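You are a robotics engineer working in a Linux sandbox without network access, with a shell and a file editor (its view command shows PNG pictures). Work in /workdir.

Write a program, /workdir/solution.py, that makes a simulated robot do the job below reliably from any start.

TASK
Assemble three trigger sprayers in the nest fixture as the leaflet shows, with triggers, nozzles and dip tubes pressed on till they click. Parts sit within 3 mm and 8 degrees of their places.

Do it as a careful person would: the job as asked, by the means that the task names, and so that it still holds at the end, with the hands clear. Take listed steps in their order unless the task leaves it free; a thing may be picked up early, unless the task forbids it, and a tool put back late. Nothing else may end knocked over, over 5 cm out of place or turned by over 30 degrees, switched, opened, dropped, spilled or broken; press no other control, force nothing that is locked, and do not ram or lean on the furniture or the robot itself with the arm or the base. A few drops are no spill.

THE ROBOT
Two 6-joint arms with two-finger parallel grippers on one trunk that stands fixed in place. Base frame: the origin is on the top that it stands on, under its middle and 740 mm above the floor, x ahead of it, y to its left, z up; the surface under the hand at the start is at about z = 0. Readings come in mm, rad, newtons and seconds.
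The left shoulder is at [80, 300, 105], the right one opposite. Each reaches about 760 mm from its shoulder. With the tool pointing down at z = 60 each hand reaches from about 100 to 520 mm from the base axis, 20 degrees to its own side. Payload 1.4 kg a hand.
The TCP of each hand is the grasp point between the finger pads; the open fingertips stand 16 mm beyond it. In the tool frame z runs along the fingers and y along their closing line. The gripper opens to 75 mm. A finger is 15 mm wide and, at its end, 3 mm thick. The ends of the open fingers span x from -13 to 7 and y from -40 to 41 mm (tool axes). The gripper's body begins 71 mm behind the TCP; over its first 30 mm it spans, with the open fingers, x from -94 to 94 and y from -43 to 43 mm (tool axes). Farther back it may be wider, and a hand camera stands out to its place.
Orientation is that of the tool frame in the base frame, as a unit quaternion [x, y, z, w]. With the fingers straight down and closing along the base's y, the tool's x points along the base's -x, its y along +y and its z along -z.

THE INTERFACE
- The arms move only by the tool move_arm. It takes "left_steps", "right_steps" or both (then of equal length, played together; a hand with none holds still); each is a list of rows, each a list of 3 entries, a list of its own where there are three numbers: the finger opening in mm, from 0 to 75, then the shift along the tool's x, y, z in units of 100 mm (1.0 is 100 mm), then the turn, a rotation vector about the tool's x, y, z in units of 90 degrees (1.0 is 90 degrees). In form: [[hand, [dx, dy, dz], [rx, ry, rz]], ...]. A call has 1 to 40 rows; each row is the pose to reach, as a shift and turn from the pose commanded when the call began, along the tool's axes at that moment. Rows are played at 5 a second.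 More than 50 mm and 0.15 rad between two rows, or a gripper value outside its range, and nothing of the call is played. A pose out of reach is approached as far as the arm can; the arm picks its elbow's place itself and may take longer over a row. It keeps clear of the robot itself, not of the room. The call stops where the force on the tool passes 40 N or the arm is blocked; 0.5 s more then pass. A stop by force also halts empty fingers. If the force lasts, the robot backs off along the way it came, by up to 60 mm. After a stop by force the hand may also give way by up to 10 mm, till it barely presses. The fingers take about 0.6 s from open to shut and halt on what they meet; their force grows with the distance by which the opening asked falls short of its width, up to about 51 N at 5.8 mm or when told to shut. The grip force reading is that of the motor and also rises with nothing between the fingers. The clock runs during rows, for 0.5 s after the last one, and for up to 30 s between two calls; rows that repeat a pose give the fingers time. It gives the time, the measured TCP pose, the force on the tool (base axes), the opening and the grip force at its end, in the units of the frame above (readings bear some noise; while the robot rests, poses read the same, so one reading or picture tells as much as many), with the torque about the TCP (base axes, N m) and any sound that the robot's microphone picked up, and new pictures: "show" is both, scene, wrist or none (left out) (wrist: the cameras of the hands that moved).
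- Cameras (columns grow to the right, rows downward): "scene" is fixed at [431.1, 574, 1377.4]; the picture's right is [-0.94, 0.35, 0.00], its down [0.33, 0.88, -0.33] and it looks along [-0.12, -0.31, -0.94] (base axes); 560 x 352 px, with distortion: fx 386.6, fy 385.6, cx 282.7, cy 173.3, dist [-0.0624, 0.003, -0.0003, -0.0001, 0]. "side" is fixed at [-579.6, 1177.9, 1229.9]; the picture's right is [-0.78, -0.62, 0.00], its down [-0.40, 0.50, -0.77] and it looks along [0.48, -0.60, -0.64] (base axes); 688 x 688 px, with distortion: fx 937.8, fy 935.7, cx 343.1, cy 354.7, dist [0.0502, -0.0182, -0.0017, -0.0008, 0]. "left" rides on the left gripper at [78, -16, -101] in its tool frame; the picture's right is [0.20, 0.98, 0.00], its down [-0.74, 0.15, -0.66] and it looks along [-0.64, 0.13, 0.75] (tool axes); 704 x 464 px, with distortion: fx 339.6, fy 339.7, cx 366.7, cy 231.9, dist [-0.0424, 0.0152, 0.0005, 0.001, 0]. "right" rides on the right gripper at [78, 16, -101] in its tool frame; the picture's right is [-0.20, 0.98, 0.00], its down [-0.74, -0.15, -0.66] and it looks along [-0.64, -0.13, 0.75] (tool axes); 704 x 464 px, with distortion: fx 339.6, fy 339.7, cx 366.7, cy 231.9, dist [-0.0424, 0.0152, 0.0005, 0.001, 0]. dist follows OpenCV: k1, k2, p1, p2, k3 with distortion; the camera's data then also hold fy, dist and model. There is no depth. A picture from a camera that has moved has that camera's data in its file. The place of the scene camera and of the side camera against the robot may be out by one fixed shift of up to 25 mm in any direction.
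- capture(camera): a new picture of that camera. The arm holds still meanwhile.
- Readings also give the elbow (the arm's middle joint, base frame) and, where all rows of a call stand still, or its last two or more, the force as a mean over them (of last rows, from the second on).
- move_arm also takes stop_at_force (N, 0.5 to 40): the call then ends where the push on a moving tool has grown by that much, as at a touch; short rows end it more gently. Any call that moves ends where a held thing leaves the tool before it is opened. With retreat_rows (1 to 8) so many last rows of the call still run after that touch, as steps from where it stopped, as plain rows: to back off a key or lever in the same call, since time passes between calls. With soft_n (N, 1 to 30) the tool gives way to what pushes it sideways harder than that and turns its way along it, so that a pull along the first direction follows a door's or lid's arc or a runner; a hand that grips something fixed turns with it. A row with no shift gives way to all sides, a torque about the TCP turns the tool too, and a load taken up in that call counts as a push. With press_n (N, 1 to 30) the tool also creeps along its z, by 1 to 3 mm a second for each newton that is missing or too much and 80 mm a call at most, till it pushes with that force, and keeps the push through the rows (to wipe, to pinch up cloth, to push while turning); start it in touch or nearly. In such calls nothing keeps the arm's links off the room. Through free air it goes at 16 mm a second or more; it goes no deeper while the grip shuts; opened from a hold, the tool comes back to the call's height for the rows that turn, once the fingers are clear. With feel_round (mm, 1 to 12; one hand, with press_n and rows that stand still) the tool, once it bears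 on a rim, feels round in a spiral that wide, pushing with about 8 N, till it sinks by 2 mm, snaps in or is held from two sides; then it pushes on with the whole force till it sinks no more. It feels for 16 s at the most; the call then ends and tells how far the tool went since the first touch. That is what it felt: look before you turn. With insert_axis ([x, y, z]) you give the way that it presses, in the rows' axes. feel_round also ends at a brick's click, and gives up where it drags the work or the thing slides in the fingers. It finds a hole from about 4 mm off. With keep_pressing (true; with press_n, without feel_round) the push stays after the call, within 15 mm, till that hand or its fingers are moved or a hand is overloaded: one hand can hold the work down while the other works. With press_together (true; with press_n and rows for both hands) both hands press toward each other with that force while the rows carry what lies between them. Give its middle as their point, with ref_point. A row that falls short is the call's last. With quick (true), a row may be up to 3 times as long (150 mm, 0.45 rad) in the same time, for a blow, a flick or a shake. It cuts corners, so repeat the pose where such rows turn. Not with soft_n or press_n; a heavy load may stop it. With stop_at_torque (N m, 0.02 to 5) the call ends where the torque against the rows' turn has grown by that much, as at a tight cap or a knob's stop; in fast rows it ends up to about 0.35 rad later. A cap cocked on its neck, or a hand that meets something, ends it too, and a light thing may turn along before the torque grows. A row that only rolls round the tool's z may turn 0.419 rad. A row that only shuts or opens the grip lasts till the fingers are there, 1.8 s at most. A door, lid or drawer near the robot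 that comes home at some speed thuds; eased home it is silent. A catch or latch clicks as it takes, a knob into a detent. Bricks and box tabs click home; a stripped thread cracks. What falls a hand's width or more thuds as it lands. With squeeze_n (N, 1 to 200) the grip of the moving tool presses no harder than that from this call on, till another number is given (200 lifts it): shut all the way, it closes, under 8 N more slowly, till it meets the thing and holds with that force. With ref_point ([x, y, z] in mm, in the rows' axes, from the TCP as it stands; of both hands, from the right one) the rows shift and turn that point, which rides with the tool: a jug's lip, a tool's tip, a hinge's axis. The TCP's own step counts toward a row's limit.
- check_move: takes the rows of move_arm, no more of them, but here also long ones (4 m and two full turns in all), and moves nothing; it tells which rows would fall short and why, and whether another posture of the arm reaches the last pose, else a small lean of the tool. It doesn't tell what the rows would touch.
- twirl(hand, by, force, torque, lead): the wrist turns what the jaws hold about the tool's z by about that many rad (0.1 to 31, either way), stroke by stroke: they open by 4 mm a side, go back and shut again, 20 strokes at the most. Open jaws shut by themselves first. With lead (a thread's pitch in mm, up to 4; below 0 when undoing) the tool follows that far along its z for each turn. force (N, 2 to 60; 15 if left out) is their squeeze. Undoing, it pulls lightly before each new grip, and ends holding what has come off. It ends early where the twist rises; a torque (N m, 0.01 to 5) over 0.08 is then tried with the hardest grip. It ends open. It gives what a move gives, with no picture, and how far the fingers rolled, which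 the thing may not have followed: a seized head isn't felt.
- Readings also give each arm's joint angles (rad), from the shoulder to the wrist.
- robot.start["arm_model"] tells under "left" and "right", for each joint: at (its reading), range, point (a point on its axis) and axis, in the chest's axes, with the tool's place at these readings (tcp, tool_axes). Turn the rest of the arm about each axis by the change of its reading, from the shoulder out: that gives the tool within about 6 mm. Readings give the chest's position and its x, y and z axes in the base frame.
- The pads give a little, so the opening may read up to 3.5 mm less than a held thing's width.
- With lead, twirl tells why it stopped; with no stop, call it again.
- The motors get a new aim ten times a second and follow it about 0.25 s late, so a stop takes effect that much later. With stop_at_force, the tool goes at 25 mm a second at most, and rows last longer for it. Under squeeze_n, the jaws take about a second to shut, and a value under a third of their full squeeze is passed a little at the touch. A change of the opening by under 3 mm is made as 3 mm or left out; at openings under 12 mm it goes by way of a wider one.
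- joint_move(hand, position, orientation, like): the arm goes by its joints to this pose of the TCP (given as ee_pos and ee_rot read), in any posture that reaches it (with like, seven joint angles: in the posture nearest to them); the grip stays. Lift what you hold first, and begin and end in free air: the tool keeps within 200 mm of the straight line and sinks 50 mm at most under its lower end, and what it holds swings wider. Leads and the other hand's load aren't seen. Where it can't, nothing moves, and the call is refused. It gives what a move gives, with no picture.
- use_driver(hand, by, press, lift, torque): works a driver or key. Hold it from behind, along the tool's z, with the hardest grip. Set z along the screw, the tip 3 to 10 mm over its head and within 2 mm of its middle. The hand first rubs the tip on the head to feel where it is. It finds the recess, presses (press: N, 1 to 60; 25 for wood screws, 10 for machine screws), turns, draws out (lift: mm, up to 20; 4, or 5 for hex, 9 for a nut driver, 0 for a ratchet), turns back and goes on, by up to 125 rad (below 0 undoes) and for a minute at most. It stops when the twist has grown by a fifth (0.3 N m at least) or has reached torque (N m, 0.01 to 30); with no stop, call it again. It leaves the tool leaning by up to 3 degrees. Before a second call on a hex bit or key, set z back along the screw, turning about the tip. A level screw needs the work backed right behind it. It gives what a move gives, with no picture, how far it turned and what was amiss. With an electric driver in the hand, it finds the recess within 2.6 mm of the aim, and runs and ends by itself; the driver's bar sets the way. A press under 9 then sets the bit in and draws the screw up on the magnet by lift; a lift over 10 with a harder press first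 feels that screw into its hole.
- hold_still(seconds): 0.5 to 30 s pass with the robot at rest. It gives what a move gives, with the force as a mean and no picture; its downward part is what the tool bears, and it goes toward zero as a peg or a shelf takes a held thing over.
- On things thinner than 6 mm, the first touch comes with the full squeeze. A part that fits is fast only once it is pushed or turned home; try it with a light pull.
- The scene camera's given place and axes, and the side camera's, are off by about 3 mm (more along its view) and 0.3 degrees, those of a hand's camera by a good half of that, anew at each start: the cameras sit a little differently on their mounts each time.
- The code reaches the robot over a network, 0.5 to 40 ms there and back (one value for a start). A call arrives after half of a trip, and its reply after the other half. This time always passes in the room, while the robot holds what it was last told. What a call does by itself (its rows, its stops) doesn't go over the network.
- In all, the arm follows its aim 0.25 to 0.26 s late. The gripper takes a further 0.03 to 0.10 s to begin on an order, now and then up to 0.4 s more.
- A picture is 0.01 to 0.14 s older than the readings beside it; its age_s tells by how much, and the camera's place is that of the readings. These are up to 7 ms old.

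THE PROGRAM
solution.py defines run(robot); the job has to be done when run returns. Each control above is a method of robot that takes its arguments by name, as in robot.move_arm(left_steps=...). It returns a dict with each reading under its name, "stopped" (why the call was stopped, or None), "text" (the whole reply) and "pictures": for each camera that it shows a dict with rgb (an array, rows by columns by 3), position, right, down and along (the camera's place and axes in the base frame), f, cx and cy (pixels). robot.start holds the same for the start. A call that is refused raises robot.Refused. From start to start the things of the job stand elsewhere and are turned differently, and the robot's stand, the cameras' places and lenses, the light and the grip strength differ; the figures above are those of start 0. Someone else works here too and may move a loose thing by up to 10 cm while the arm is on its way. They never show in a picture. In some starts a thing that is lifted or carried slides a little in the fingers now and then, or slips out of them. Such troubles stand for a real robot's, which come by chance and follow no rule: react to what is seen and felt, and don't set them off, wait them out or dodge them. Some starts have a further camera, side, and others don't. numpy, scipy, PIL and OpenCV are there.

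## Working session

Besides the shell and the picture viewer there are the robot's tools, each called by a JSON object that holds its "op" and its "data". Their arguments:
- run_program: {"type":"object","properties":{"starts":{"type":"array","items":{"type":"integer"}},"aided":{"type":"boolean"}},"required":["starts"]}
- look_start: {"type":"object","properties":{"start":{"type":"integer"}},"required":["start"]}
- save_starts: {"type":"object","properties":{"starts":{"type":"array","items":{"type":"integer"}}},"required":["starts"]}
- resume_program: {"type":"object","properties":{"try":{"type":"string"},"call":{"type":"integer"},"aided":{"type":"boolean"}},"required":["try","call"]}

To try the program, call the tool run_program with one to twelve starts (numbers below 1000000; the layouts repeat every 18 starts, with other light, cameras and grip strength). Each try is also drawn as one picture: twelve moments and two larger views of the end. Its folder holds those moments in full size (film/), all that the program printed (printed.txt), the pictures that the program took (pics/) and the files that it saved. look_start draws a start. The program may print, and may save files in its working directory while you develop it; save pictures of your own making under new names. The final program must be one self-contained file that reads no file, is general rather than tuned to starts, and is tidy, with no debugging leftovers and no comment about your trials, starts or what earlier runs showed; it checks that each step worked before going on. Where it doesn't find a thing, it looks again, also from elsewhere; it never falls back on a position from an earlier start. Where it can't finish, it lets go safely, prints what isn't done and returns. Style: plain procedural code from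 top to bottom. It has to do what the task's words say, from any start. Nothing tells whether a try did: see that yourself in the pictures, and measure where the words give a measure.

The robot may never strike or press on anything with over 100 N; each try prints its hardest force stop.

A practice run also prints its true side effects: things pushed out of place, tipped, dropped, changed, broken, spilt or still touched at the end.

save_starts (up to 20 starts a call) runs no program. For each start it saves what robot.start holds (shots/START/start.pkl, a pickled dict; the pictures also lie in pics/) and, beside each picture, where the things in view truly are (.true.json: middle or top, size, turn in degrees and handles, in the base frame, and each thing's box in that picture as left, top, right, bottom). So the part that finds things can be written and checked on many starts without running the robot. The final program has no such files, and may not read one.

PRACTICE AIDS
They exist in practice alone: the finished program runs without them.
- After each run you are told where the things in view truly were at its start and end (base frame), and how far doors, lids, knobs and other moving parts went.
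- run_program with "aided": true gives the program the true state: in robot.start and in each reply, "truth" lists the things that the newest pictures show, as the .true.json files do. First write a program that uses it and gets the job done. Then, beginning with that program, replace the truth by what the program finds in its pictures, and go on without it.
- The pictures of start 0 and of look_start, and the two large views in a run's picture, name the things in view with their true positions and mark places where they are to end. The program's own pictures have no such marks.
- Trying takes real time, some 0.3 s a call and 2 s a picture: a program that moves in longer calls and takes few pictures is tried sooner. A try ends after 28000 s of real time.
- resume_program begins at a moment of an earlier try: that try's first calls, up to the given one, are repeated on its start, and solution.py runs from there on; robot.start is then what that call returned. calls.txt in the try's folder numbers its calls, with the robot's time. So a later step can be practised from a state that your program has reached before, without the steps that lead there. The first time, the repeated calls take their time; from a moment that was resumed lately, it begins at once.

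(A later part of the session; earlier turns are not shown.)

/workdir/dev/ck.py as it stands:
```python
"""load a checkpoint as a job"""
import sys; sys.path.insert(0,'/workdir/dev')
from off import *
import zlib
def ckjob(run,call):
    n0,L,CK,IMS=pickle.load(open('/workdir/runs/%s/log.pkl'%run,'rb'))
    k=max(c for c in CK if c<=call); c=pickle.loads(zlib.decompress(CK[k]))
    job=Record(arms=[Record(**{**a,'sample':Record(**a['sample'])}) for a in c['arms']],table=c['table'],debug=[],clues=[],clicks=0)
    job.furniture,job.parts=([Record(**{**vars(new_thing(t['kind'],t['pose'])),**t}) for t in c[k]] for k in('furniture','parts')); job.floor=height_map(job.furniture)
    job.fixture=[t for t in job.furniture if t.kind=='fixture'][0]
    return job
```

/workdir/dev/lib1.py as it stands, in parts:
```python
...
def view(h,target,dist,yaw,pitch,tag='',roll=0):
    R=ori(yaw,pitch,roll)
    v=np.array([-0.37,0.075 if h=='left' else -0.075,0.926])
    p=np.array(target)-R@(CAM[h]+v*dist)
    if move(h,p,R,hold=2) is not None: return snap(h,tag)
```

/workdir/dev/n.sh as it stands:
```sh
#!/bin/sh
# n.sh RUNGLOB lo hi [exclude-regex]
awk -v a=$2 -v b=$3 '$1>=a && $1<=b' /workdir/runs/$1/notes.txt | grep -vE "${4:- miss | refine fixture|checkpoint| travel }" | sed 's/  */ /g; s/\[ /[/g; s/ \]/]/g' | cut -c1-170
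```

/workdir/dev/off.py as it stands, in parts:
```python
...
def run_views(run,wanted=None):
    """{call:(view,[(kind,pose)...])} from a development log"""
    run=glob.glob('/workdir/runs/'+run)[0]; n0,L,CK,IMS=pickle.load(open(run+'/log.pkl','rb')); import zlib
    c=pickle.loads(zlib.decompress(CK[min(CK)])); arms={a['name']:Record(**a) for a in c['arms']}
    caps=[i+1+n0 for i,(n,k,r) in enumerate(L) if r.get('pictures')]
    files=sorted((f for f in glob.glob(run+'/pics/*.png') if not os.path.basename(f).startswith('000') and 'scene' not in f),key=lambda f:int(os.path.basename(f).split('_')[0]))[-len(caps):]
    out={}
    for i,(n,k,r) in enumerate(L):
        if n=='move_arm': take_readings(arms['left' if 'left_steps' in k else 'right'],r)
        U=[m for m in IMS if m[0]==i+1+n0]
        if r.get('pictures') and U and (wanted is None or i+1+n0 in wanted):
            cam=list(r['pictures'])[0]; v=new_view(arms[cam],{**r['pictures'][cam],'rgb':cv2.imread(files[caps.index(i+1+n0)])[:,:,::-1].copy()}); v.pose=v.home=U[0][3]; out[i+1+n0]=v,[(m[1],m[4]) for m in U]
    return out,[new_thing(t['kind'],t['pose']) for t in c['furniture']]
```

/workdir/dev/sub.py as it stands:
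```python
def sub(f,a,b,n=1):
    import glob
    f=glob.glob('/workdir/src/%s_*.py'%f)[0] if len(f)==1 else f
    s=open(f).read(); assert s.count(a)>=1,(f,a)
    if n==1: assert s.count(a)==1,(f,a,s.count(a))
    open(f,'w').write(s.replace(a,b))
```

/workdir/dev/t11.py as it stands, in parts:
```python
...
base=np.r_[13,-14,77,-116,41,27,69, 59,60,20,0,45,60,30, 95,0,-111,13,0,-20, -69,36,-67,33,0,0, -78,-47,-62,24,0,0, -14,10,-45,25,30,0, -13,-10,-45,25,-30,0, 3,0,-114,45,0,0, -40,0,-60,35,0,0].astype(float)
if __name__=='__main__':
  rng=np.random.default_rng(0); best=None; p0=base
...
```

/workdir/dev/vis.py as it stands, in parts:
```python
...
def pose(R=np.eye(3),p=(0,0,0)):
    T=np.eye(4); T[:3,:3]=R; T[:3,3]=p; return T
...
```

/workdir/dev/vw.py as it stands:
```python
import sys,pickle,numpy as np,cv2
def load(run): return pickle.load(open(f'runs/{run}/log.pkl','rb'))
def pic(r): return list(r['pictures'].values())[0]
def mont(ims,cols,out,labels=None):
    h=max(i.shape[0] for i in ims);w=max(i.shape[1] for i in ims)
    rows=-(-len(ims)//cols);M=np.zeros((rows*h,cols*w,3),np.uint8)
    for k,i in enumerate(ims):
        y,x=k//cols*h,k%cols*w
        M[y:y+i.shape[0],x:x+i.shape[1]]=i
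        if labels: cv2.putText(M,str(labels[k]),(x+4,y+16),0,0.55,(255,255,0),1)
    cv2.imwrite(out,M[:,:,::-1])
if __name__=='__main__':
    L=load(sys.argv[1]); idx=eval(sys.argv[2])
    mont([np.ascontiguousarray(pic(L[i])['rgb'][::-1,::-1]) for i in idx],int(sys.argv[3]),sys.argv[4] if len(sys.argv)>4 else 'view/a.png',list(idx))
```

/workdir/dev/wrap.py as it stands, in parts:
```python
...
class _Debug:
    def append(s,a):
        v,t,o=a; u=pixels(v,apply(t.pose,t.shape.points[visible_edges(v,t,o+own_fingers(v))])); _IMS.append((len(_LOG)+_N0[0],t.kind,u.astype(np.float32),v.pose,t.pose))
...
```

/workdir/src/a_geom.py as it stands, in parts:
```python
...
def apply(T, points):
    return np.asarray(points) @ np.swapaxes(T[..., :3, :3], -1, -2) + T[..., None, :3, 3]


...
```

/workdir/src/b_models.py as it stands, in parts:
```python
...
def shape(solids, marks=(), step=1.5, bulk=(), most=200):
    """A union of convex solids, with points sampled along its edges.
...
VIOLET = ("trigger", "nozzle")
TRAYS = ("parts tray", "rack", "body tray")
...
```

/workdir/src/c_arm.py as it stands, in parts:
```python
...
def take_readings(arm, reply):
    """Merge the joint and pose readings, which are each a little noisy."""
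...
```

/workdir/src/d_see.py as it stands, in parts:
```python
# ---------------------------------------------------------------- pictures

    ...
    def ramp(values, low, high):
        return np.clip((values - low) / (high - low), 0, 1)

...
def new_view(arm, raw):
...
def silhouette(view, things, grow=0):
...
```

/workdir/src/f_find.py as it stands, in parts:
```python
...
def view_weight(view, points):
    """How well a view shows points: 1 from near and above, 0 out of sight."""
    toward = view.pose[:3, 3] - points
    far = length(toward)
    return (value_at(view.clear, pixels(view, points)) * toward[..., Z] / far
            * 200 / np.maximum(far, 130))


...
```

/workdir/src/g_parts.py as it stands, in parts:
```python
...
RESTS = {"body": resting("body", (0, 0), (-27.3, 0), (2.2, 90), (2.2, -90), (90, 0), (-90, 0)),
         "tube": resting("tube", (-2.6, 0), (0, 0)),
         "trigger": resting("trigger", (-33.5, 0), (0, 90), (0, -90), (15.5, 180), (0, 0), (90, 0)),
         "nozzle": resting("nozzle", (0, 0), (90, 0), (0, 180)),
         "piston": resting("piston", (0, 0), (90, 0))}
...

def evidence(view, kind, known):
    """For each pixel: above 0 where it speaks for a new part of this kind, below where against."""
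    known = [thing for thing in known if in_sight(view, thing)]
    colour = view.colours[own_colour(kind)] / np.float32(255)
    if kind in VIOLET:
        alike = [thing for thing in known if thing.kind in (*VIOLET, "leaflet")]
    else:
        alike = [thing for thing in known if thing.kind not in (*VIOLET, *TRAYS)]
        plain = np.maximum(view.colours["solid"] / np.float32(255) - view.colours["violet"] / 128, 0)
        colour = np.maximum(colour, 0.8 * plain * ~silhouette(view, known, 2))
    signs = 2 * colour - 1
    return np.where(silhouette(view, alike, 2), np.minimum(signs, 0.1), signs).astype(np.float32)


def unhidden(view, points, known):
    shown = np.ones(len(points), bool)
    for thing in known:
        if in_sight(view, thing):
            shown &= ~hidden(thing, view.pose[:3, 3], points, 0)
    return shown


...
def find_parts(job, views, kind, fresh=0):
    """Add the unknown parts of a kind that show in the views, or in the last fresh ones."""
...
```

```bash
cd /workdir && X=" miss | refine fixture|refine body|checkpoint| travel | in |candidate.* (-0|0\.[0-2])"; dev/n.sh 027_start147 218 292 "$X" | grep -vE "^2(4[0-9]|5[0-9]) (refine|held|body|result|dot)" | cut -c1-140; python3 dev/ov.py 027_start147 "232,235,237,263,282,286,289,291" 4 350 "piston"
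```

```text
218 refine parts tray 0.69 381.80 [-0.2 0.5 -0.1 -0.1 -0. 0.]
218 refine piston 0.66 54.90 [-0.1 -0.1 0. 0. 0. 0.9]
218 belief 0.63
218 dot 0.76 0.5293751
222 refine piston 0.48 73.96 [0.2 0.2 0. 0. 0. -0.2]
226 grip piston [-0.5 0.1 -0.1 0. -0.2 0.] 7.80 9.60 [0.6 0.7 0.1]
227 refine piston 0.49 49.40 [0.1 0.5 0.8 0.1 -0. 0.]
227 held piston 0.49 [-0.8 0.3 -0.5 -0.1 -0.1 0.]
230 FORGET piston [365.6 62.5 0.]
232 candidate piston [420. 194. 25.] 1 0.31
232 candidate piston [468. 83. 9.] 1 0.34
232 candidate piston [444. 209. 9.] 1 0.45
232 PLAN piston [449.4 190.9 4.9] left 48.35 True
235 refine piston 0.12 57.04 [-0.2 -0.8 0. 0. -0. 3.2]
235 belief -1.25
235 FORGET piston [448.9 200.9 0.]
237 candidate piston [408. 341. 15.] 1 0.31
261 candidate piston [369. 536. 15.] 3 0.48
261 MAKE ROOM piston [383.7 534.2 10.9] 11.42
261 PLAN piston [383.7 534.2 10.9] left 11.42 False
263 refine piston 0.42 21.49 [-0. -3. -0. 0. -0. 0.]
263 belief 0.32
263 FORGET piston [373.7 534.1 0.]
279 candidate piston [318. 218. 9.] 2 0.33
279 candidate piston [315. 8. 9.] 1 0.44
279 candidate piston [348. -19. 9.] 1 0.46
279 candidate piston [411. 14. 25.] 1 0.40
279 candidate piston [363. -7. 9.] 1 0.39
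279 PLAN piston [355.2 -10.3 -0.] right 2.18 False
282 refine parts tray 0.64 123.91 [-0.5 -0. -1. 0.1 0. -0.1]
282 refine piston 0.21 55.40 [-0.2 1. 0. 0. 0. -0.1]
282 belief -1.04
282 FORGET piston [355.2 -10.3 0.]
286 candidate piston [435. 221. 9.] 1 0.41
286 MAKE ROOM piston [452.7 214.4 4.9] 15.43
286 PLAN piston [452.7 214.4 4.9] left 15.43 False
289 refine piston 0.19 22.43 [3.5 1.3 0. 0. 0. -3.6]
289 belief -1.07
289 FORGET piston [443. 216.6 0.]
289 candidate piston [477. 395. 9.] 1 0.39
289 candidate piston [489. 407. 9.] 1 0.36
289 candidate piston [504. 419. 9.] 1 0.32
289 candidate piston [462. 383. 9.] 1 0.36
289 candidate piston [531. 443. 9.] 1 0.30
289 MAKE ROOM piston [470.3 385.4 4.9] 15.55
289 PLAN piston [470.3 385.4 4.9] left 15.55 False
291 refine piston 0.20 52.40 [-0.6 1.1 0. -0. 0. -16.1]
291 belief -0.81
291 FORGET piston [477.8 392. 0.]
291 candidate piston [483. 386. 9.] 1 0.45
291 MAKE ROOM piston [469. 375.1 4.9] inf
291 PLAN piston [469. 375.1 4.9] left inf False
291 PLAN trigger [312.5 -91.1 12.7] left 5.74 False
```

View /workdir/view/a.png

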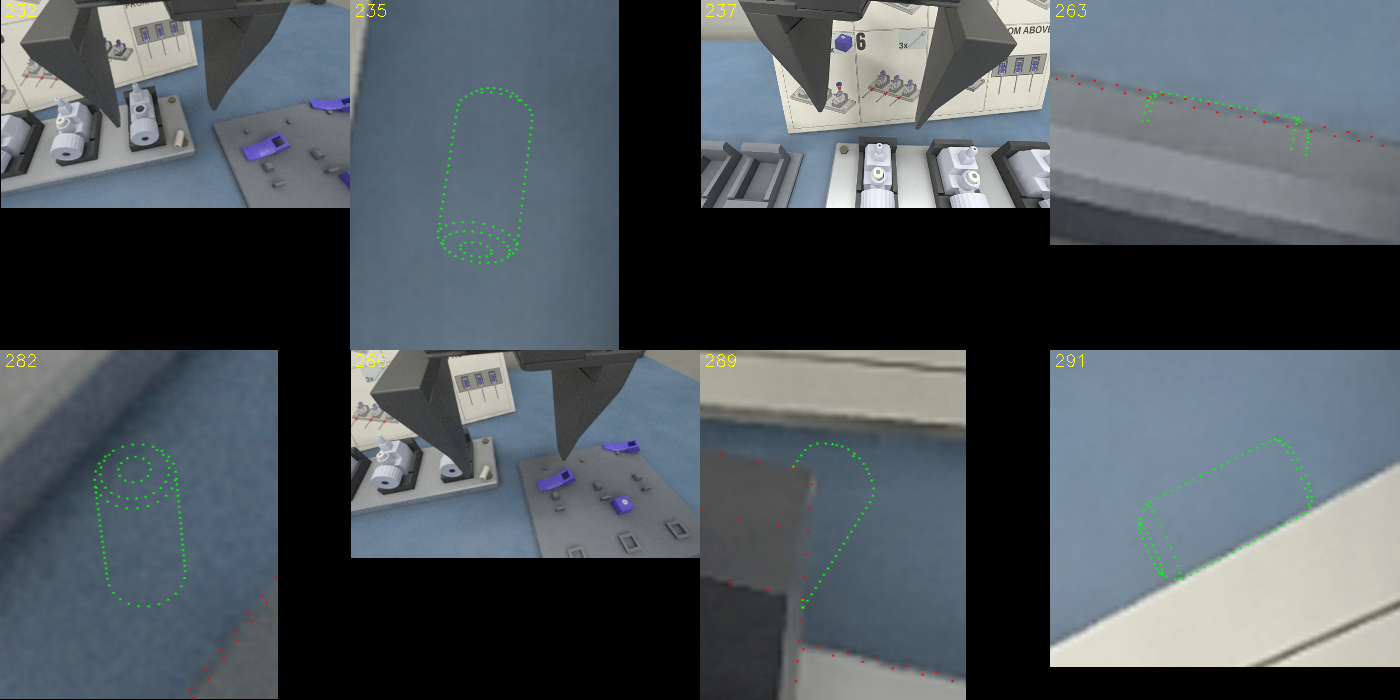

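```bash
cd /workdir && sed -n 1,43p src/d_see.py; grep -n -A16 "^def silhouette\|^def view_weight\|^def visible_edges\|^def value_at" src/d_see.py | grep -v '^--' | cut -d- -f2- | head -80; sed -n 88,106p src/b_models.py; cat > dev/t14.py <<'EOF'
from ck import *
def views_at(run,calls,job):
    n0,L,CK,IMS=pickle.load(open('runs/%s/log.pkl'%run,'rb'))
    caps=[i+1 for i,(n,k,r) in enumerate(L) if r.get('pictures')]
    files=sorted((f for f in glob.glob('runs/'+run+'/pics/*.png') if not os.path.basename(f).startswith('000') and 'scene' not in f),key=lambda f:int(os.path.basename(f).split('_')[0]))[-len(caps):]
    V=[]
    for c in calls:
        if c not in caps: continue
        r=L[c-1][2]; cam=list(r['pictures'])[0]; a=job.arms[cam=='right']; take_readings(a,r); a.load=None
        V.append(new_view(a,{**r['pictures'][cam],'rgb':cv2.imread(files[caps.index(c)])[:,:,::-1].copy()})); V[-1].call=c
    return V
if __name__=='__main__':
    job=ckjob('027_start147',232); job.parts=[p for p in job.parts if p.kind!='piston' or p.nest is not None]
    V=views_at('027_start147',[232,279],job); ims=[]
    for v in V:
        e=evidence(v,'piston',job.furniture+job.parts)
        ims+=[v.rgb[::-1,::-1].copy(),np.dstack([((e+1)*127).astype(np.uint8)]*3)[::-1,::-1].copy()]
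    mont(ims,2,'view/a.png')
EOF
python3 dev/t14.py
```

```text
# ---------------------------------------------------------------- pictures

BLUR = 0.25                     # pixels by which a whole outline may seem to swell or shrink


def new_thing(kind, pose, mm=10.0, rad=0.2):
    """A thing's pose is fitted about its home, to which it is held as firmly as told."""
    return Record(kind=kind, shape=SHAPES[kind], pose=pose, home=pose, nest=None, level=False,
                  cleared=False, firm=np.diag(spread(mm, rad) ** -2.0), by_colour="finger" not in kind)


def fingers_at(tool, width):
    return [new_thing(kind, tool @ shift(y=side * width / 2), 1e-3, 1e-5)
            for kind, side in (("finger+", 1), ("finger-", -1))]


def camera_pose(raw):
    T = shift(*raw["position"])
    T[:3, :3] = Rotation.from_matrix(
        np.transpose([raw["right"], raw["down"], raw["along"]])).as_matrix()
    return T


def colour_maps(rgb, clear):
    """How much each pixel looks like each material, judged against the table's blue."""
    logs = np.log(cv2.GaussianBlur(rgb.astype(np.float32), (0, 0), 1.1) + 8)
    samples = logs[clear][::7]
    hue = 2 * samples[:, 0] - 1.4 * samples[:, 1] - 0.6 * samples[:, 2]
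    table = samples[hue < np.percentile(hue, 3) + 0.16]
    red, green, blue = np.moveaxis(logs - np.median(table, 0), 2, 0)
    warm, tint = red - blue, (red + blue) / 2 - green

    def ramp(values, low, high):
        return np.clip((values - low) / (high - low), 0, 1)

    solid = ramp(warm + 2.5 * tint, 0.08, 0.28)
    pale = ramp(tint, 0.02, 0.045) * ramp(green - warm, -0.7, -0.5)
    cream = ramp(warm - 3 * tint, 0.34, 0.44) * ramp(green, -0.8, -0.5)
    light = solid * ramp(tint, 0.2, 0.12) * np.max([pale, cream, ramp(green, 0.15, 0.35)], 0)
    maps = {"solid": solid, "violet": ramp(tint, 0.12, 0.36), "light": light}
    return {name: (255 * values).astype(np.uint8) for name, values in maps.items()}


94:def value_at(image, spots):
    """The image's values at the given pixels; zero outside it."""
    u, v = np.rint(spots[..., 0]).astype(int), np.rint(spots[..., 1]).astype(int)
    inside = (u >= 0) & (u < image.shape[1]) & (v >= 0) & (v < image.shape[0])
    return image[v * inside, u * inside] * inside


101:def silhouette(view, things, grow=0):
    mask = np.zeros(view.size[::-1], np.uint8)
    for thing in things:
        for solid in thing.shape.solids:
            points = apply(inv(view.pose) @ thing.pose, solid)
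            if len(points) <= 16:
                points = np.linspace(points, points[:, None], 9).reshape(-1, 3)
            points = points[np.abs(points[:, :2]).max(1) < 1.6 * points[:, Z]]
            if len(points):
                outline = cv2.convexHull(np.rint(16 * project(view, points)).astype(np.int32))
                cv2.fillConvexPoly(mask, outline, 1, cv2.LINE_8, 4)
    return cv2.dilate(mask, None, iterations=grow) > 0


def own_fingers(view):
    return fingers_at(view.pose @ inv(view.arm.mount), view.width)

143:def visible_edges(view, thing, others):
    """Indices of the thing's edge samples that should show in the picture."""
    form = thing.shape
    a, b = facing(view, thing)
    index = np.flatnonzero((a * b < 0) | (form.sharp & (np.minimum(a, b) > 0.12)))
    spots = pixels(view, apply(thing.pose, form.points[index]))
    index = index[((spots > 3) & (spots < view.size * [1, CLEAR_ROWS] - 4)).all(1)]
    for other in [thing] + [o for o in others if o is not thing]:
        if len(index):
            points = apply(thing.pose, form.points[index])
            index = index[~hidden(other, view.pose[:3, 3], points, 0.15)]
    return index


def find_edges(view, thing, others, scope):
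    """The picture's strongest edges within scope pixels of each visible edge sample.



def pockets(pitch, floor):
    solids = []
    for y in (-pitch, 0, pitch):
        near, far = y - 21.55, y + 21.55
        solids += [box(-34.4, -15.8, near, far, floor, floor + 14),
                   box(27.2, 36, near, far, floor, floor + 33.7)
                   + rect(30.2, 36, near, far, floor + 37.7)]
        solids += [box(-15.8, 27.2, y + s * 14.63, y + s * 21.55, floor, floor + 14.8)
                   + rect(-15.8, 27.2, y + s * 16.6, y + s * 21.55, floor + 16.8) for s in (-1, 1)]
    return solids


def plate(x, y, top, bevel):
    return (box(-x, x, -y, y, bevel, top - bevel)
            + box(bevel - x, x - bevel, bevel - y, y - bevel, 0, top))
```

View /workdir/view/a.png

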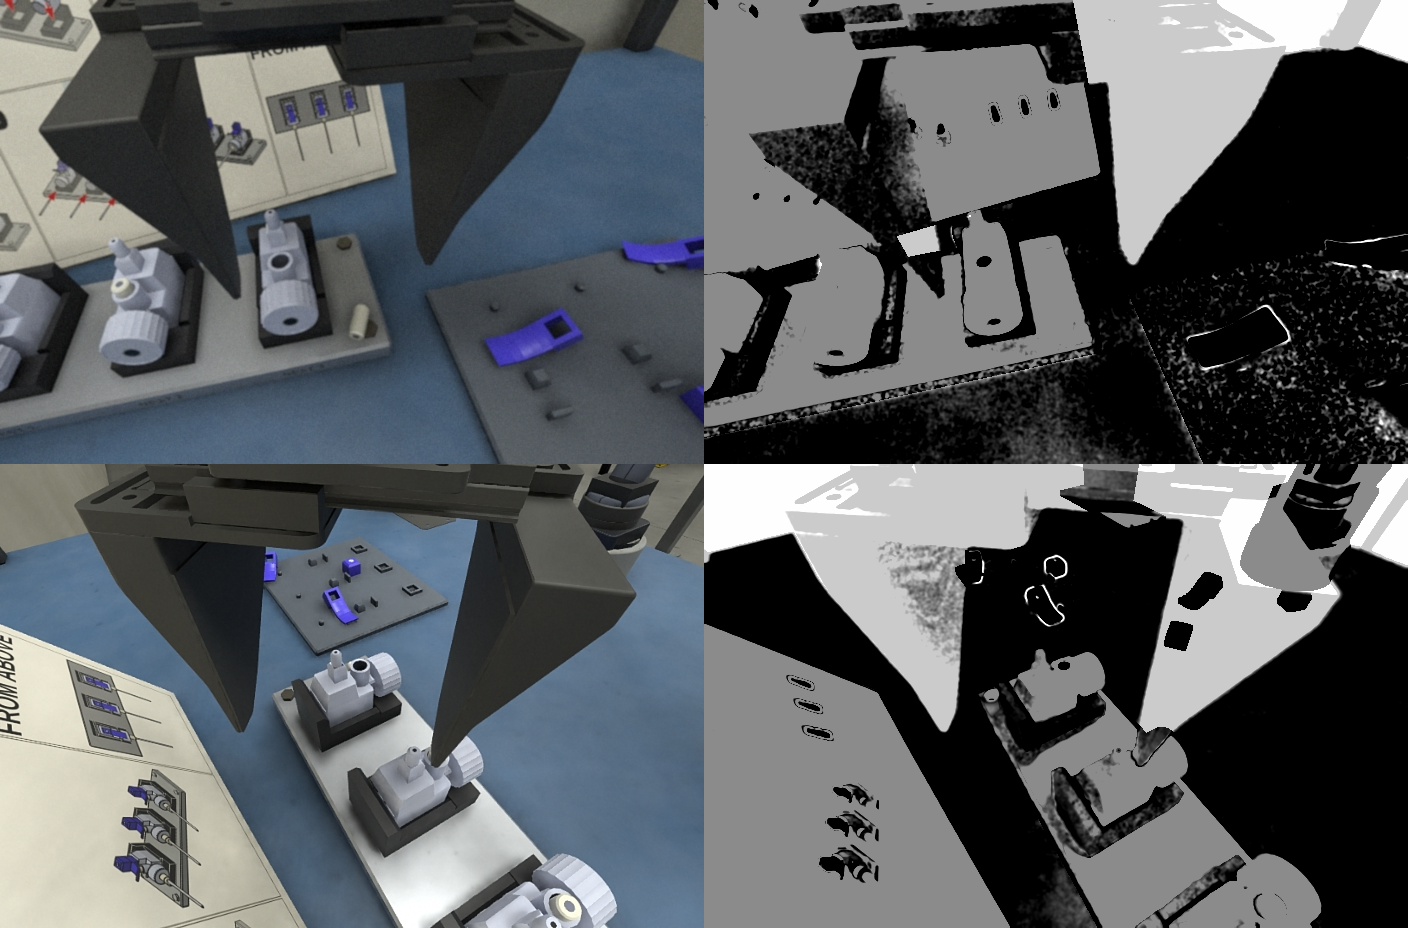

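```bash
cd /workdir && cat > dev/t15.py <<'EOF'
from t14 import *
ims=[]
for run,c in(('027_start147',232),('027_start147',279),('027_start147',286),('027_start151',620),('027_start150',650),('027_start146',630)):
    job=ckjob(run,c); v=views_at(run,range(c,c+12),job)[0]
    logs=np.log(cv2.GaussianBlur(v.rgb.astype(np.float32),(0,0),1.1)+8); y=(logs[...,0]+logs[...,1])/2-logs[...,2]
    m=silhouette(v,[job.fixture])&~silhouette(v,job.parts)&v.clear&(v.colours['light']>128)
    y=y-np.median(y[m]); print(np.percentile(y[m],[5,50,95,99]))
    a=v.rgb[::-1,::-1]; b=cv2.applyColorMap((np.clip(y/.3+.3,0,1)*255).astype(np.uint8),cv2.COLORMAP_TURBO)[::-1,::-1,::-1]
    ims+=[cv2.resize(np.ascontiguousarray(x[100:]),None,fx=.55,fy=.55,interpolation=cv2.INTER_AREA) for x in(a,b)]
mont(ims,4,'view/a.png')
EOF
python3 dev/t15.py
```

```text
[-0.07  0.    0.07  0.12]
[-0.07  0.    0.02  0.03]
[-0.05  0.    0.07  0.13]
[-0.18  0.    0.03  0.15]
[-0.03  0.    0.04  0.15]
[-0.03  0.    0.03  0.15]
```

View /workdir/view/a.png

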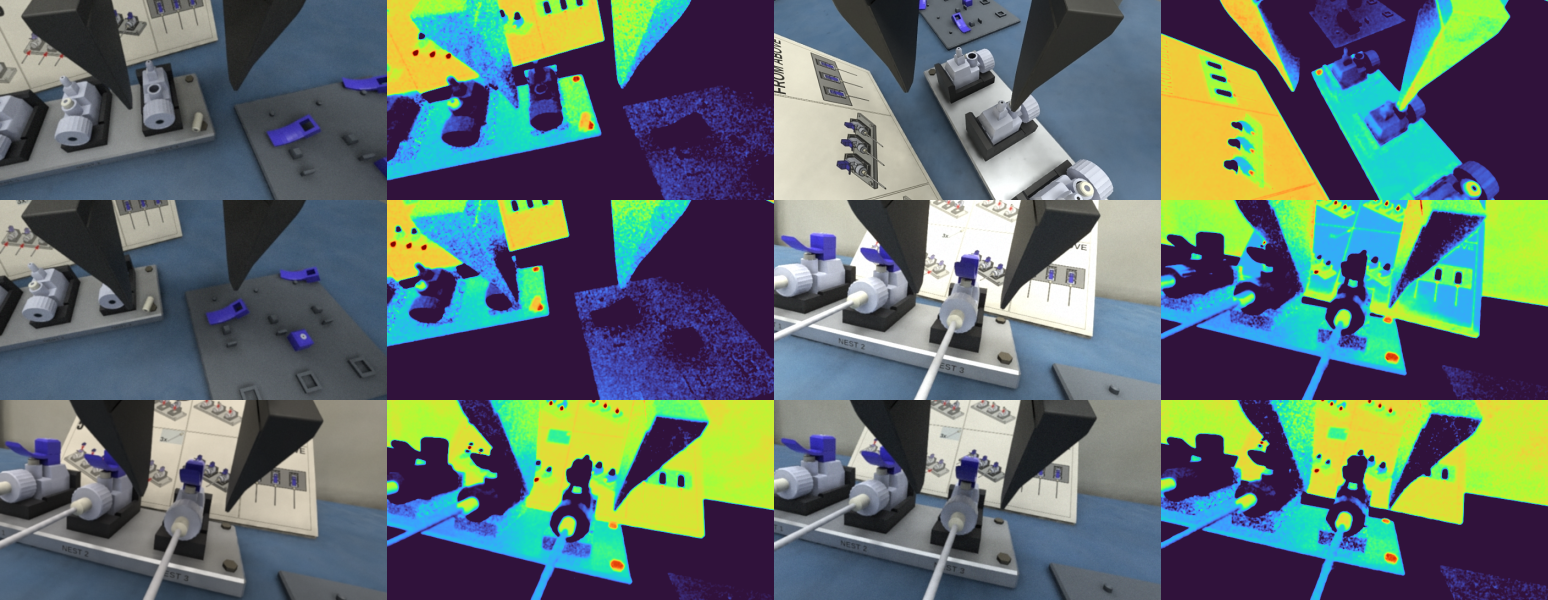

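```bash
cd /workdir && cat > dev/t12.py <<'EOF'
import glob,re
for run in sorted(sum([glob.glob('runs/0%s_*'%k) for k in (19,20,21,25,26,27)],[])):
    N=[re.sub(' +',' ',l) for l in open(run+'/notes.txt').read().split('\n') if l[:1].isdigit()]
    for i,l in enumerate(N):
        if ' STOP ' in l and 'blocked' not in l:
            g=[m for m in N[:i] if ' grip ' in m][-1].split(); c=int(l.split()[0])
            f=[m for m in N[i:i+12] if 'FORGET' in m]; p=[m for m in N[i:] if 'candidate' in m and float(m.split()[-1])>.36]
            print(run[5:],c,g[2],'+%d'%(c-int(g[0])),re.sub(r'\(.*?\)','',l[l.index('stopped')+10:])[:34],f[0].split(None,3)[3] if f else '', '->',p[0].replace('candidate ','') if f and p else '')
EOF
python3 dev/t12.py; X=" miss | refine fixture|refine body|checkpoint| in "; dev/n.sh 027_start149 500 509 "checkpoint|refine" | cut -c1-150; dev/n.sh 027_start155 468 500 "checkpoint|refine fix|travel" | cut -c1-120
```

```text
020_start20 296 trigger +3  row 12 : the held thing left the  [367.5 146. 0. ] -> 299 trigger [336. 110. 8.] 1 0.53
020_start20 389 trigger +3  row 12 : the held thing left the  [286.7 171. 0. ] -> 392 trigger [291. 167. 8.] 1 0.63
020_start22 133 body +3  row 16 : the held thing left the  [255.3 50.8 0. ] -> 146 body [255. 272. 22.] 1 0.44
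020_start22 395 piston +5  row 11 : the held thing left the  [210.1 39.5 0. ] -> 398 piston [228. 41. 9.] 1 0.47
020_start22 558 trigger +3  row 10 : the held thing left the  [208.3 64.6 0. ] -> 561 trigger [201. -25. 14.] 1 0.68
020_start27 324 trigger +3  row 8 : the held thing left the t [319.2 57.8 0. ] -> 327 trigger [309. 14. 8.] 1 0.77
021_start85 330 trigger +3  row 5 : the held thing left the t [342.9 82.3 0. ] -> 333 trigger [345. 41. 8.] 1 0.55
021_start85 619 nozzle +3  row 7 : the held thing left the t [316.9 76.6 0. ] -> 622 nozzle [255. 14. 8.] 1 0.58
021_start87 510 nozzle +3  row 7 : the held thing left the t [259.4 -7.1 0. ] -> 513 nozzle [261. -52. 8.] 1 0.50
021_start87 712 tube +3  row 5 : the held thing left the t [259.1 458.9 0. ] -> 715 tube [213. 557. 5.] 1 0.55
025_start85 291 trigger +3  row 11 : the held thing left the  [ 351.9 -193.1 0. ] -> 294 trigger [ 336. -238. 8.] 1 0.72
025_start85 359 trigger +3  row 40 : the held thing left the  [145. -53.1 0. ] -> 364 trigger [123. -22. 8.] 2 0.43
025_start85 376 trigger +3  row 8 : the held thing left the t [ 78.4 -110.5 0. ] -> 380 trigger [ 57. -88. 8.] 1 0.52
025_start93 344 nozzle +2  row 4 : the held thing left the t [ 258.8 -137.6 0. ] -> 347 nozzle [ 264. -133. 16.] 1 0.64
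025_start93 436 tube +3  row 7 : the held thing left the t [243.8 134.4 0. ] -> 439 tube [159. 230. 5.] 1 0.56
025_start93 554 tube +3  row 9 : the held thing left the t [191.3 203.1 0. ] -> 558 tube [216. 239. 5.] 1 0.52
025_start95 598 tube +3  row 14 : the held thing left the  [297.8 181.8 0. ] -> 601 tube [309. 143. 5.] 1 0.53
027_start147 229 piston +3  row 8 : the held thing left the t [365.6 62.5 0. ] -> 232 piston [444. 209. 9.] 1 0.45
027_start149 504 nozzle +29  row 1 : the force on the tool pas  -> 
027_start150 359 trigger +3  row 13 : the held thing left the  [389.1 59.4 0. ] -> 362 trigger [378. 29. 8.] 1 0.62
027_start155 111 body +3  row 5 : the held thing left the t [194.9 -69.6 0. ] -> 114 body [ 213. -112. 22.] 1 0.64
027_start155 127 body +3  row 22 : the held thing left the  [201.1 187.9 0. ] -> 131 body [207. 215. 22.] 1 0.61
027_start155 298 piston +3  row 4 : the held thing left the t [259.2 171.8 0. ] -> 301 piston [174. 218. 9.] 1 0.48
027_start155 746 tube +2  row 5 : the held thing left the t [284.3 483.9 0. ] -> 
501 miss 11 [0.7 0.3 0.1] [-2. 2.9 -6.1 5.3 -2.7 -2.9] [-0.5 -0.4 0.9]
504 STOP stopped in row 1 (left hand): the force on the tool passed its limit at 40 N (the readings are from after the stop); the commanded pose is no
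504 grip nozzle [1.9 -0.2 0.7 -0.1 0.4 -0.] 16.50 17 [-0.1 1.4 2.]
505 held nozzle 0.49 [1.8 0.4 1. -1.6 2. 2.]
506 miss 36 [1.8 -1.9 4.] [-1.6 -4. -4.5 -6. 0.2 0.7] [-1.5 4.4 -0.9]
506 travel left 958 1
507 miss 688 [2. -0.7 -2.6] [0.8 10.3 -2.1 -4.9 -4.2 6.] [1.4 1.3 0.4]
508 held nozzle 0.62 [1.1 0.5 0.3 -0.8 4.9 0.8]
508 SLID
509 miss 35 [-0.8 -0.3 0.2] [-0.9 -2.7 2.1 1.3 -1.1 4.6] [2.8 1. -0.3]
468 refine body 0.63 272.34 [0.1 -0.8 -0. -0.1 -0.1 -0.5]
468 refine body 0.65 281.38 [0.6 0. -0.2 -0.2 -0.9 -0.]
468 body 0.63 0.65 0.26
468 refine trigger 0.76 118.77 [-0.1 0.5 -0.2 -0.1 -0.4 0.6]
468 result trigger 0.76 [-0.1 0.5 -0.2 -0.1 -0.4 0.6]
468 PLAN trigger [348.5 -273.9 4.6] right 21.94 True
469 miss 561 [-1.1 0.2 -0.6] [-3.8 4.3 -0.9 2.9 0.5 -2.1] [0.4 1.9 1.2]
470 miss 1101 [0.9 -5.7 -3.8] [-18. 13.6 4.1 -5.3 5.4 -2.] [1. -1.3 1.2]
471 refine trigger 0.86 104.28 [1.2 1. 0. 0.1 0. -0.1]
471 belief 0.82
473 miss 50 [0.1 -6.7 -3.4] [-17.1 11.6 6.5 -7.2 10.8 -5.2] [-0.5 0.5 1.2]
474 miss 31 [0.4 -6.4 -4.2] [-16.6 14.7 7.2 -12.2 10.9 -7.8] [0.1 -0.8 0.4]
474 FAILED PICK False
475 miss 37 [0.5 -5.4 -4.2] [-18. 10. 8.9 -15.5 2.2 -1.5] [-0.6 0.5 -1.6]
475 PLAN trigger [349.7 -272.9 4.6] right 33.50 True
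476 miss 125 [-0.2 -5.8 -5.8] [-18.8 15.9 9.5 -7.1 -1.4 -7.9] [-0.3 0.1 -0.8]
477 refine trigger 0.87 109.26 [0.3 1.3 0. 0.1 -0. 0.2]
477 belief 0.76
479 miss 52 [-1.6 -6.7 -3.3] [-14. 12.3 9. -2.6 10.8 -0.5] [1.4 1.6 0.5]
480 miss 29 [-0.1 -7.7 -3.] [-20.8 14.6 5.8 -7.1 10.9 -6.8] [-0.7 -1.6 6.9]
480 FAILED PICK False
481 miss 39 [1.2 -5.1 -5.1] [-20.9 19. 2.2 -15. -2.4 -2.6] [0.2 0.4 -0.9]
481 MAKE ROOM own 14.52 6.14
481 PLAN trigger [350. -271.7 4.6] right 6.14 False
482 miss 609 [0.9 -5.5 -3.5] [-12.2 13.7 0.4 -1.8 12.9 -2.2] [0.7 0.3 -0.2]
483 refine trigger 0.85 155.88 [-0.8 -1. 0. 0. -0. 0.5]
483 belief 0.82
484 miss 54 [0.2 -6.9 -3.2] [-15.4 13.4 -0.5 0.7 14. -4.5] [0.3 -0.3 0.4]
485 miss 31 [0.5 -6.6 -4.] [-14.5 12.7 3.6 -7.6 13.9 -7.2] [-0.3 0.1 0.6]
485 FAILED PICK False
486 miss 37 [1. -4.4 -3.9] [-12. 14.3 1.2 -7.1 7.2 -0.9] [0.1 0.1 -1.1]
486 PLAN trigger [349.2 -272.6 4.7] right 22.48 True
487 miss 452 [0.2 -5.2 -3.3] [-9.1 9.6 2.3 -2.5 15. -1.9] [-0.6 0.7 0.]
488 refine trigger 0.87 118.80 [-0.2 -1. 0. -0.1 0.1 -0.8]
488 belief 0.74
490 miss 51 [1. -6.5 -4.1] [-14.5 14.2 -0.1 -5.6 13.7 -0.2] [-0.6 -0.7 0.5]
491 miss 27 [-0.3 -6. -4.7] [-12.7 12.9 4.4 -7.7 13.6 -0.6] [0.7 -0.8 0.6]
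491 FAILED PICK False
492 miss 38 [0.3 -4.9 -3.4] [-11.9 10.4 1.8 -4.7 9. -0.1] [0.2 0.1 -1.3]
492 PLAN trigger [349. -273.6 4.7] right 25.49 True
493 miss 162 [0.3 -5.9 -2.6] [-10.6 5.5 -1.7 -1.8 19.4 8.2] [-2.4 1.1 -0.7]
494 refine trigger 0.87 120.41 [-1.1 -0.1 0. 0. 0.1 0.3]
494 belief 0.78
496 miss 68 [2.2 -4.3 -3.3] [-7.6 12.2 -8.4 -3.4 13.1 7.9] [-1.4 -0.7 0.9]
497 miss 24 [0.2 -5.9 -2.5] [-12.6 5.3 -1.5 -1.7 16.5 7.6] [0.7 -0.5 0.8]
498 refine trigger 0.90 164.73 [0.9 1.5 0.4 -0. 0.2 -0.]
499 miss 16 [0.2 -6.5 -2.9] [-14.2 3.1 2. -7.1 16.3 2.1] [0.2 0.2 0.6]
```

```bash
cd /workdir && grep -n -A42 "^def find_edges" src/d_see.py | cut -d- -f2- ; grep -n -A12 "^def view_weight" src/*.py | cut -d- -f3-; cat > dev/p.py <<'EOF'
from sub import sub
sub('d','''    maps = {"solid": solid, "violet": ramp(tint, 0.12, 0.36), "light": light}
''','''    maps = {"solid": solid, "violet": ramp(tint, 0.12, 0.36), "light": light,
            "yellow": ramp((red + green) / 2 - blue, -0.2, 0.8)}
''')
sub('g','''def evidence(view, kind, known):''','''def unlike_fixture(view, kind, known):
    """Where on the fixture a light part stands out: over the dark pockets, or by its hue."""
    whole, pockets, bolts = ([Record(pose=thing.pose, shape=Record(solids=thing.shape.solids[a:b]))
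                              for thing in known if thing.kind == "fixture"]
                             for a, b in ((0, None), (1, -4), (-4, None)))
    whole, dark = (cv2.erode(silhouette(view, solids).astype(np.uint8), None, iterations=4) > 0
                   for solids in (whole, pockets))
    bare = whole & view.clear & ~silhouette(view, bolts + [t for t in known if t.kind in RESTS], 4)
    hues = view.colours["yellow"][bare & (view.colours["light"] > 128)]
    if not len(hues):
        return bare
    hue = view.colours["yellow"] - np.median(hues)
    return bare & (dark | (hue < -25 if kind == "body" else hue > 20))


def evidence(view, kind, known):''')
sub('g','''        alike = [thing for thing in known if thing.kind in (*VIOLET, "leaflet")]
    else:
        alike = [thing for thing in known if thing.kind not in (*VIOLET, *TRAYS)]
''','''        alike = silhouette(view, [t for t in known if t.kind in (*VIOLET, "leaflet")], 2)
    else:
        alike = silhouette(view, [t for t in known if t.kind not in (*VIOLET, *TRAYS)], 2)
        alike &= ~unlike_fixture(view, kind, known)
''')
sub('g','np.where(silhouette(view, alike, 2), np.minimum','np.where(alike, np.minimum')
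sub('g','whole, pockets, bolts = (','whole, nests, bolts = (')
sub('g','''                              for thing in known if thing.kind == "fixture"]
                             for a, b in''','''                            for thing in known if thing.kind == "fixture"]
                           for a, b in''')
sub('g','for solids in (whole, pockets))','for solids in (whole, nests))')
EOF
cd dev && python3 p.py && cd .. && cat > dev/t15.py <<'EOF'
from t14 import *
import off
off.note=lambda *a: print('  ',*a) if a[0]=='candidate' else None
job=ckjob('027_start147',232); P=[p for p in job.parts if p.kind!='piston' or p.nest is not None]
V=views_at('027_start147',range(231,290),job); print([v.call for v in V],[round(float(view_weight(v,np.array([[345,26,21.]]))[0]*unhidden(v,np.array([[345,26,24.]]),job.furniture+P)[0]),1) for v in V])
for S in ([232],[286],[232,235,237,239,241,243]):
    job.parts=list(P); W=[v for v in V if v.call in S]; print(S)
    find_parts(job,W,'piston',len(W)); print([(apply(p.pose,[p.shape.middle]),p.pose[:3,2],p.belief) for p in job.parts[len(P):]])
EOF
python3 dev/t15.py
```

```text
157:def find_edges(view, thing, others, scope):
    """The picture's strongest edges within scope pixels of each visible edge sample.

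    A wide search goes by the outline of the thing's colour alone, which is never ambiguous.
    """
    form = thing.shape
    index = visible_edges(view, thing, others)
    wide = scope > 3.5 and thing.by_colour
    if wide and len(index):
        eye = view.pose[:3, 3]
        beside = apply(thing.pose, form.points[index] + 0.8 * (form.n1 + form.n2)[index])
        behind = beside + 300 * unit(beside - eye)
        alike = [o for o in [thing, *others] if o.kind in VIOLET or thing.kind not in VIOLET]
        index = index[~np.any([hidden(o, eye, behind, 0) for o in alike], 0)]
    if len(index) < 10:
        return None
    spots = pixels(view, apply(thing.pose, form.points[index]))
    ahead = pixels(view, apply(thing.pose, (form.points + form.along)[index])) - spots
    along = unit(ahead)
    across = along[:, ::-1] * [-1, 1]
    offsets = np.arange(-scope - 0.5, scope + 0.6, 0.5)
    probe = (spots[:, None] + offsets[:, None] * across[:, None]).astype(np.float32)
    beyond = pixels(view, apply(thing.pose, (form.points + form.n1 + form.n2)[index])) - spots
    side = np.sign((across * beyond).sum(1))
    if wide:
        outward = (across * side[:, None])[:, None]
        colour = view.colours["violet" if thing.kind in VIOLET else "solid"]
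        power = sum(share * cv2.remap(colour, (probe + far * outward).astype(np.float32), None,
                                      cv2.INTER_LINEAR, borderMode=cv2.BORDER_REPLICATE)
                    for far, share in ((-2, 1.0), (-0.7, 1.0), (0.7, -1.0), (2, -1.0), (4, -0.5)))
        power, skew, grain = np.maximum(power, 0), 0, 35
    else:
        gx, gy = (cv2.remap(g, probe, None, cv2.INTER_CUBIC) for g in (view.gx, view.gy))
        rise = gx * across[:, 0, None, None] + gy * across[:, 1, None, None]
        skew = length(gx * along[:, 0, None, None] + gy * along[:, 1, None, None])[:, 1:-1]
        power, grain = length(rise) * (rise.sum(2) * form.shade[index, None] >= 0), view.grain
    left, mid, right = power[:, :-2], power[:, 1:-1], power[:, 2:]
    peaks = np.where((mid >= left) & (mid > right) & (skew < 0.5 * mid), mid, 0)
    offsets = offsets[1:-1] + 0.25 * (left - right) / np.minimum(left - 2 * mid + right, -1e-6)
    best = np.argsort(-peaks, 1)[:, :3]
    peaks, offsets = np.take_along_axis(peaks, best, 1), np.take_along_axis(offsets, best, 1)
    peaks = peaks * (peaks > np.maximum(2.2 * grain, 0.3 * peaks[:, :1]))
    span = np.minimum(length(ahead) / 3, 1)
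src/f_find.py:9:def view_weight(view, points):
    """How well a view shows points: 1 from near and above, 0 out of sight."""
    toward = view.pose[:3, 3] - points
    far = length(toward)
    return (value_at(view.clear, pixels(view, points)) * toward[..., Z] / far
            * 200 / np.maximum(far, 130))


def best_views(views, points, count):
    weights = np.array([view_weight(view, points).mean() for view in views])
    return [views[k] for k in np.argsort(-weights)[:count] if weights[k] > 0.05]


[232, 235, 237, 239, 241, 243, 245, 247, 249, 251, 253, 255, 257, 259, 261, 263, 265, 267, 269, 271, 273, 275, 277, 279, 282, 284, 286, 289] [0.8, 0.0, 0.0, 0.9, 0.9, 0.0, 0.6, 0.0, 0.0, 0.7, 0.0, 0.6, 0.9, 0.3, 0.0, 0.0, 0.0, 0.0, 0.0, 0.0, 0.0, 0.0, 0.0, 0.0, 0.7, 0.7, 0.6, 0.0]
[232]
   candidate piston [348.  26.  25.] 1 0.5430695733553113
   candidate piston [336.  35.  25.] 1 0.5313923133478289
   candidate piston [342. 164.  25.] 1 -0.08
   candidate piston [ 255. -109.   17.] 1 -0.08
   candidate piston [ 354. -199.   17.] 1 -0.08
   candidate piston [420. 194.  25.] 1 0.30029442424062436
   candidate piston [468.  83.   9.] 1 0.33981148883129453
   candidate piston [ 339. -169.   17.] 1 0.041909772801775616
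   candidate piston [444. 209.   9.] 1 0.45070669886246656
   candidate piston [ 324. -187.   17.] 1 -0.03
   candidate piston [324. -91.  17.] 1 -0.08
   candidate piston [345. 128.  39.] 1 0.11856621281886233
[(array([[341.52,  28.42,  20.92]]), array([ 0.91, -0.42,  0.  ]), np.float64(0.5430695733553113))]
[286]
   candidate piston [348.  26.  25.] 1 0.44566027293241456
   candidate piston [336.  35.  25.] 1 0.4406434415533093
   candidate piston [327. -91.  17.] 1 -0.08
   candidate piston [ 342. -166.   17.] 1 -0.019135196460145942
   candidate piston [ 336. -181.   17.] 1 -0.028289548512224774
   candidate piston [279. -22.   9.] 1 0.04785697305180488
   candidate piston [ 327. -211.   17.] 1 -0.08
   candidate piston [ 354. -202.   17.] 1 -0.08
   candidate piston [ 249. -145.   17.] 1 -0.08
   candidate piston [243. -22.   9.] 1 -0.08
   candidate piston [438. 221.   9.] 1 0.45329997958318174
   candidate piston [423. 203.  25.] 1 0.3228982394187019
[(array([[442.84, 217.68,   4.9 ]]), array([-0.98,  0.21, -0.  ]), np.float64(0.45329997958318174))]
[232, 235, 237, 239, 241, 243]
   candidate piston [348.  26.  25.] 3 0.4129925565353037
   candidate piston [ 255. -109.   17.] 1 -0.08
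   candidate piston [ 354. -199.   17.] 1 -0.08
   candidate piston [336.  35.  25.] 3 0.38297749352285904
   candidate piston [ 339. -169.   17.] 1 0.041909772801775616
   candidate piston [ 324. -187.   17.] 1 -0.03
   candidate piston [324. -91.  17.] 1 -0.08
   candidate piston [450. 371.   9.] 3 0.0
   candidate piston [471. 383.   9.] 1 0.3909608613115436
   candidate piston [513. 407.   9.] 1 0.3628417036456938
[(array([[343.78,  25.78,  20.91]]), array([ 0.91, -0.42,  0.  ]), np.float64(0.4129925565353037))]
```

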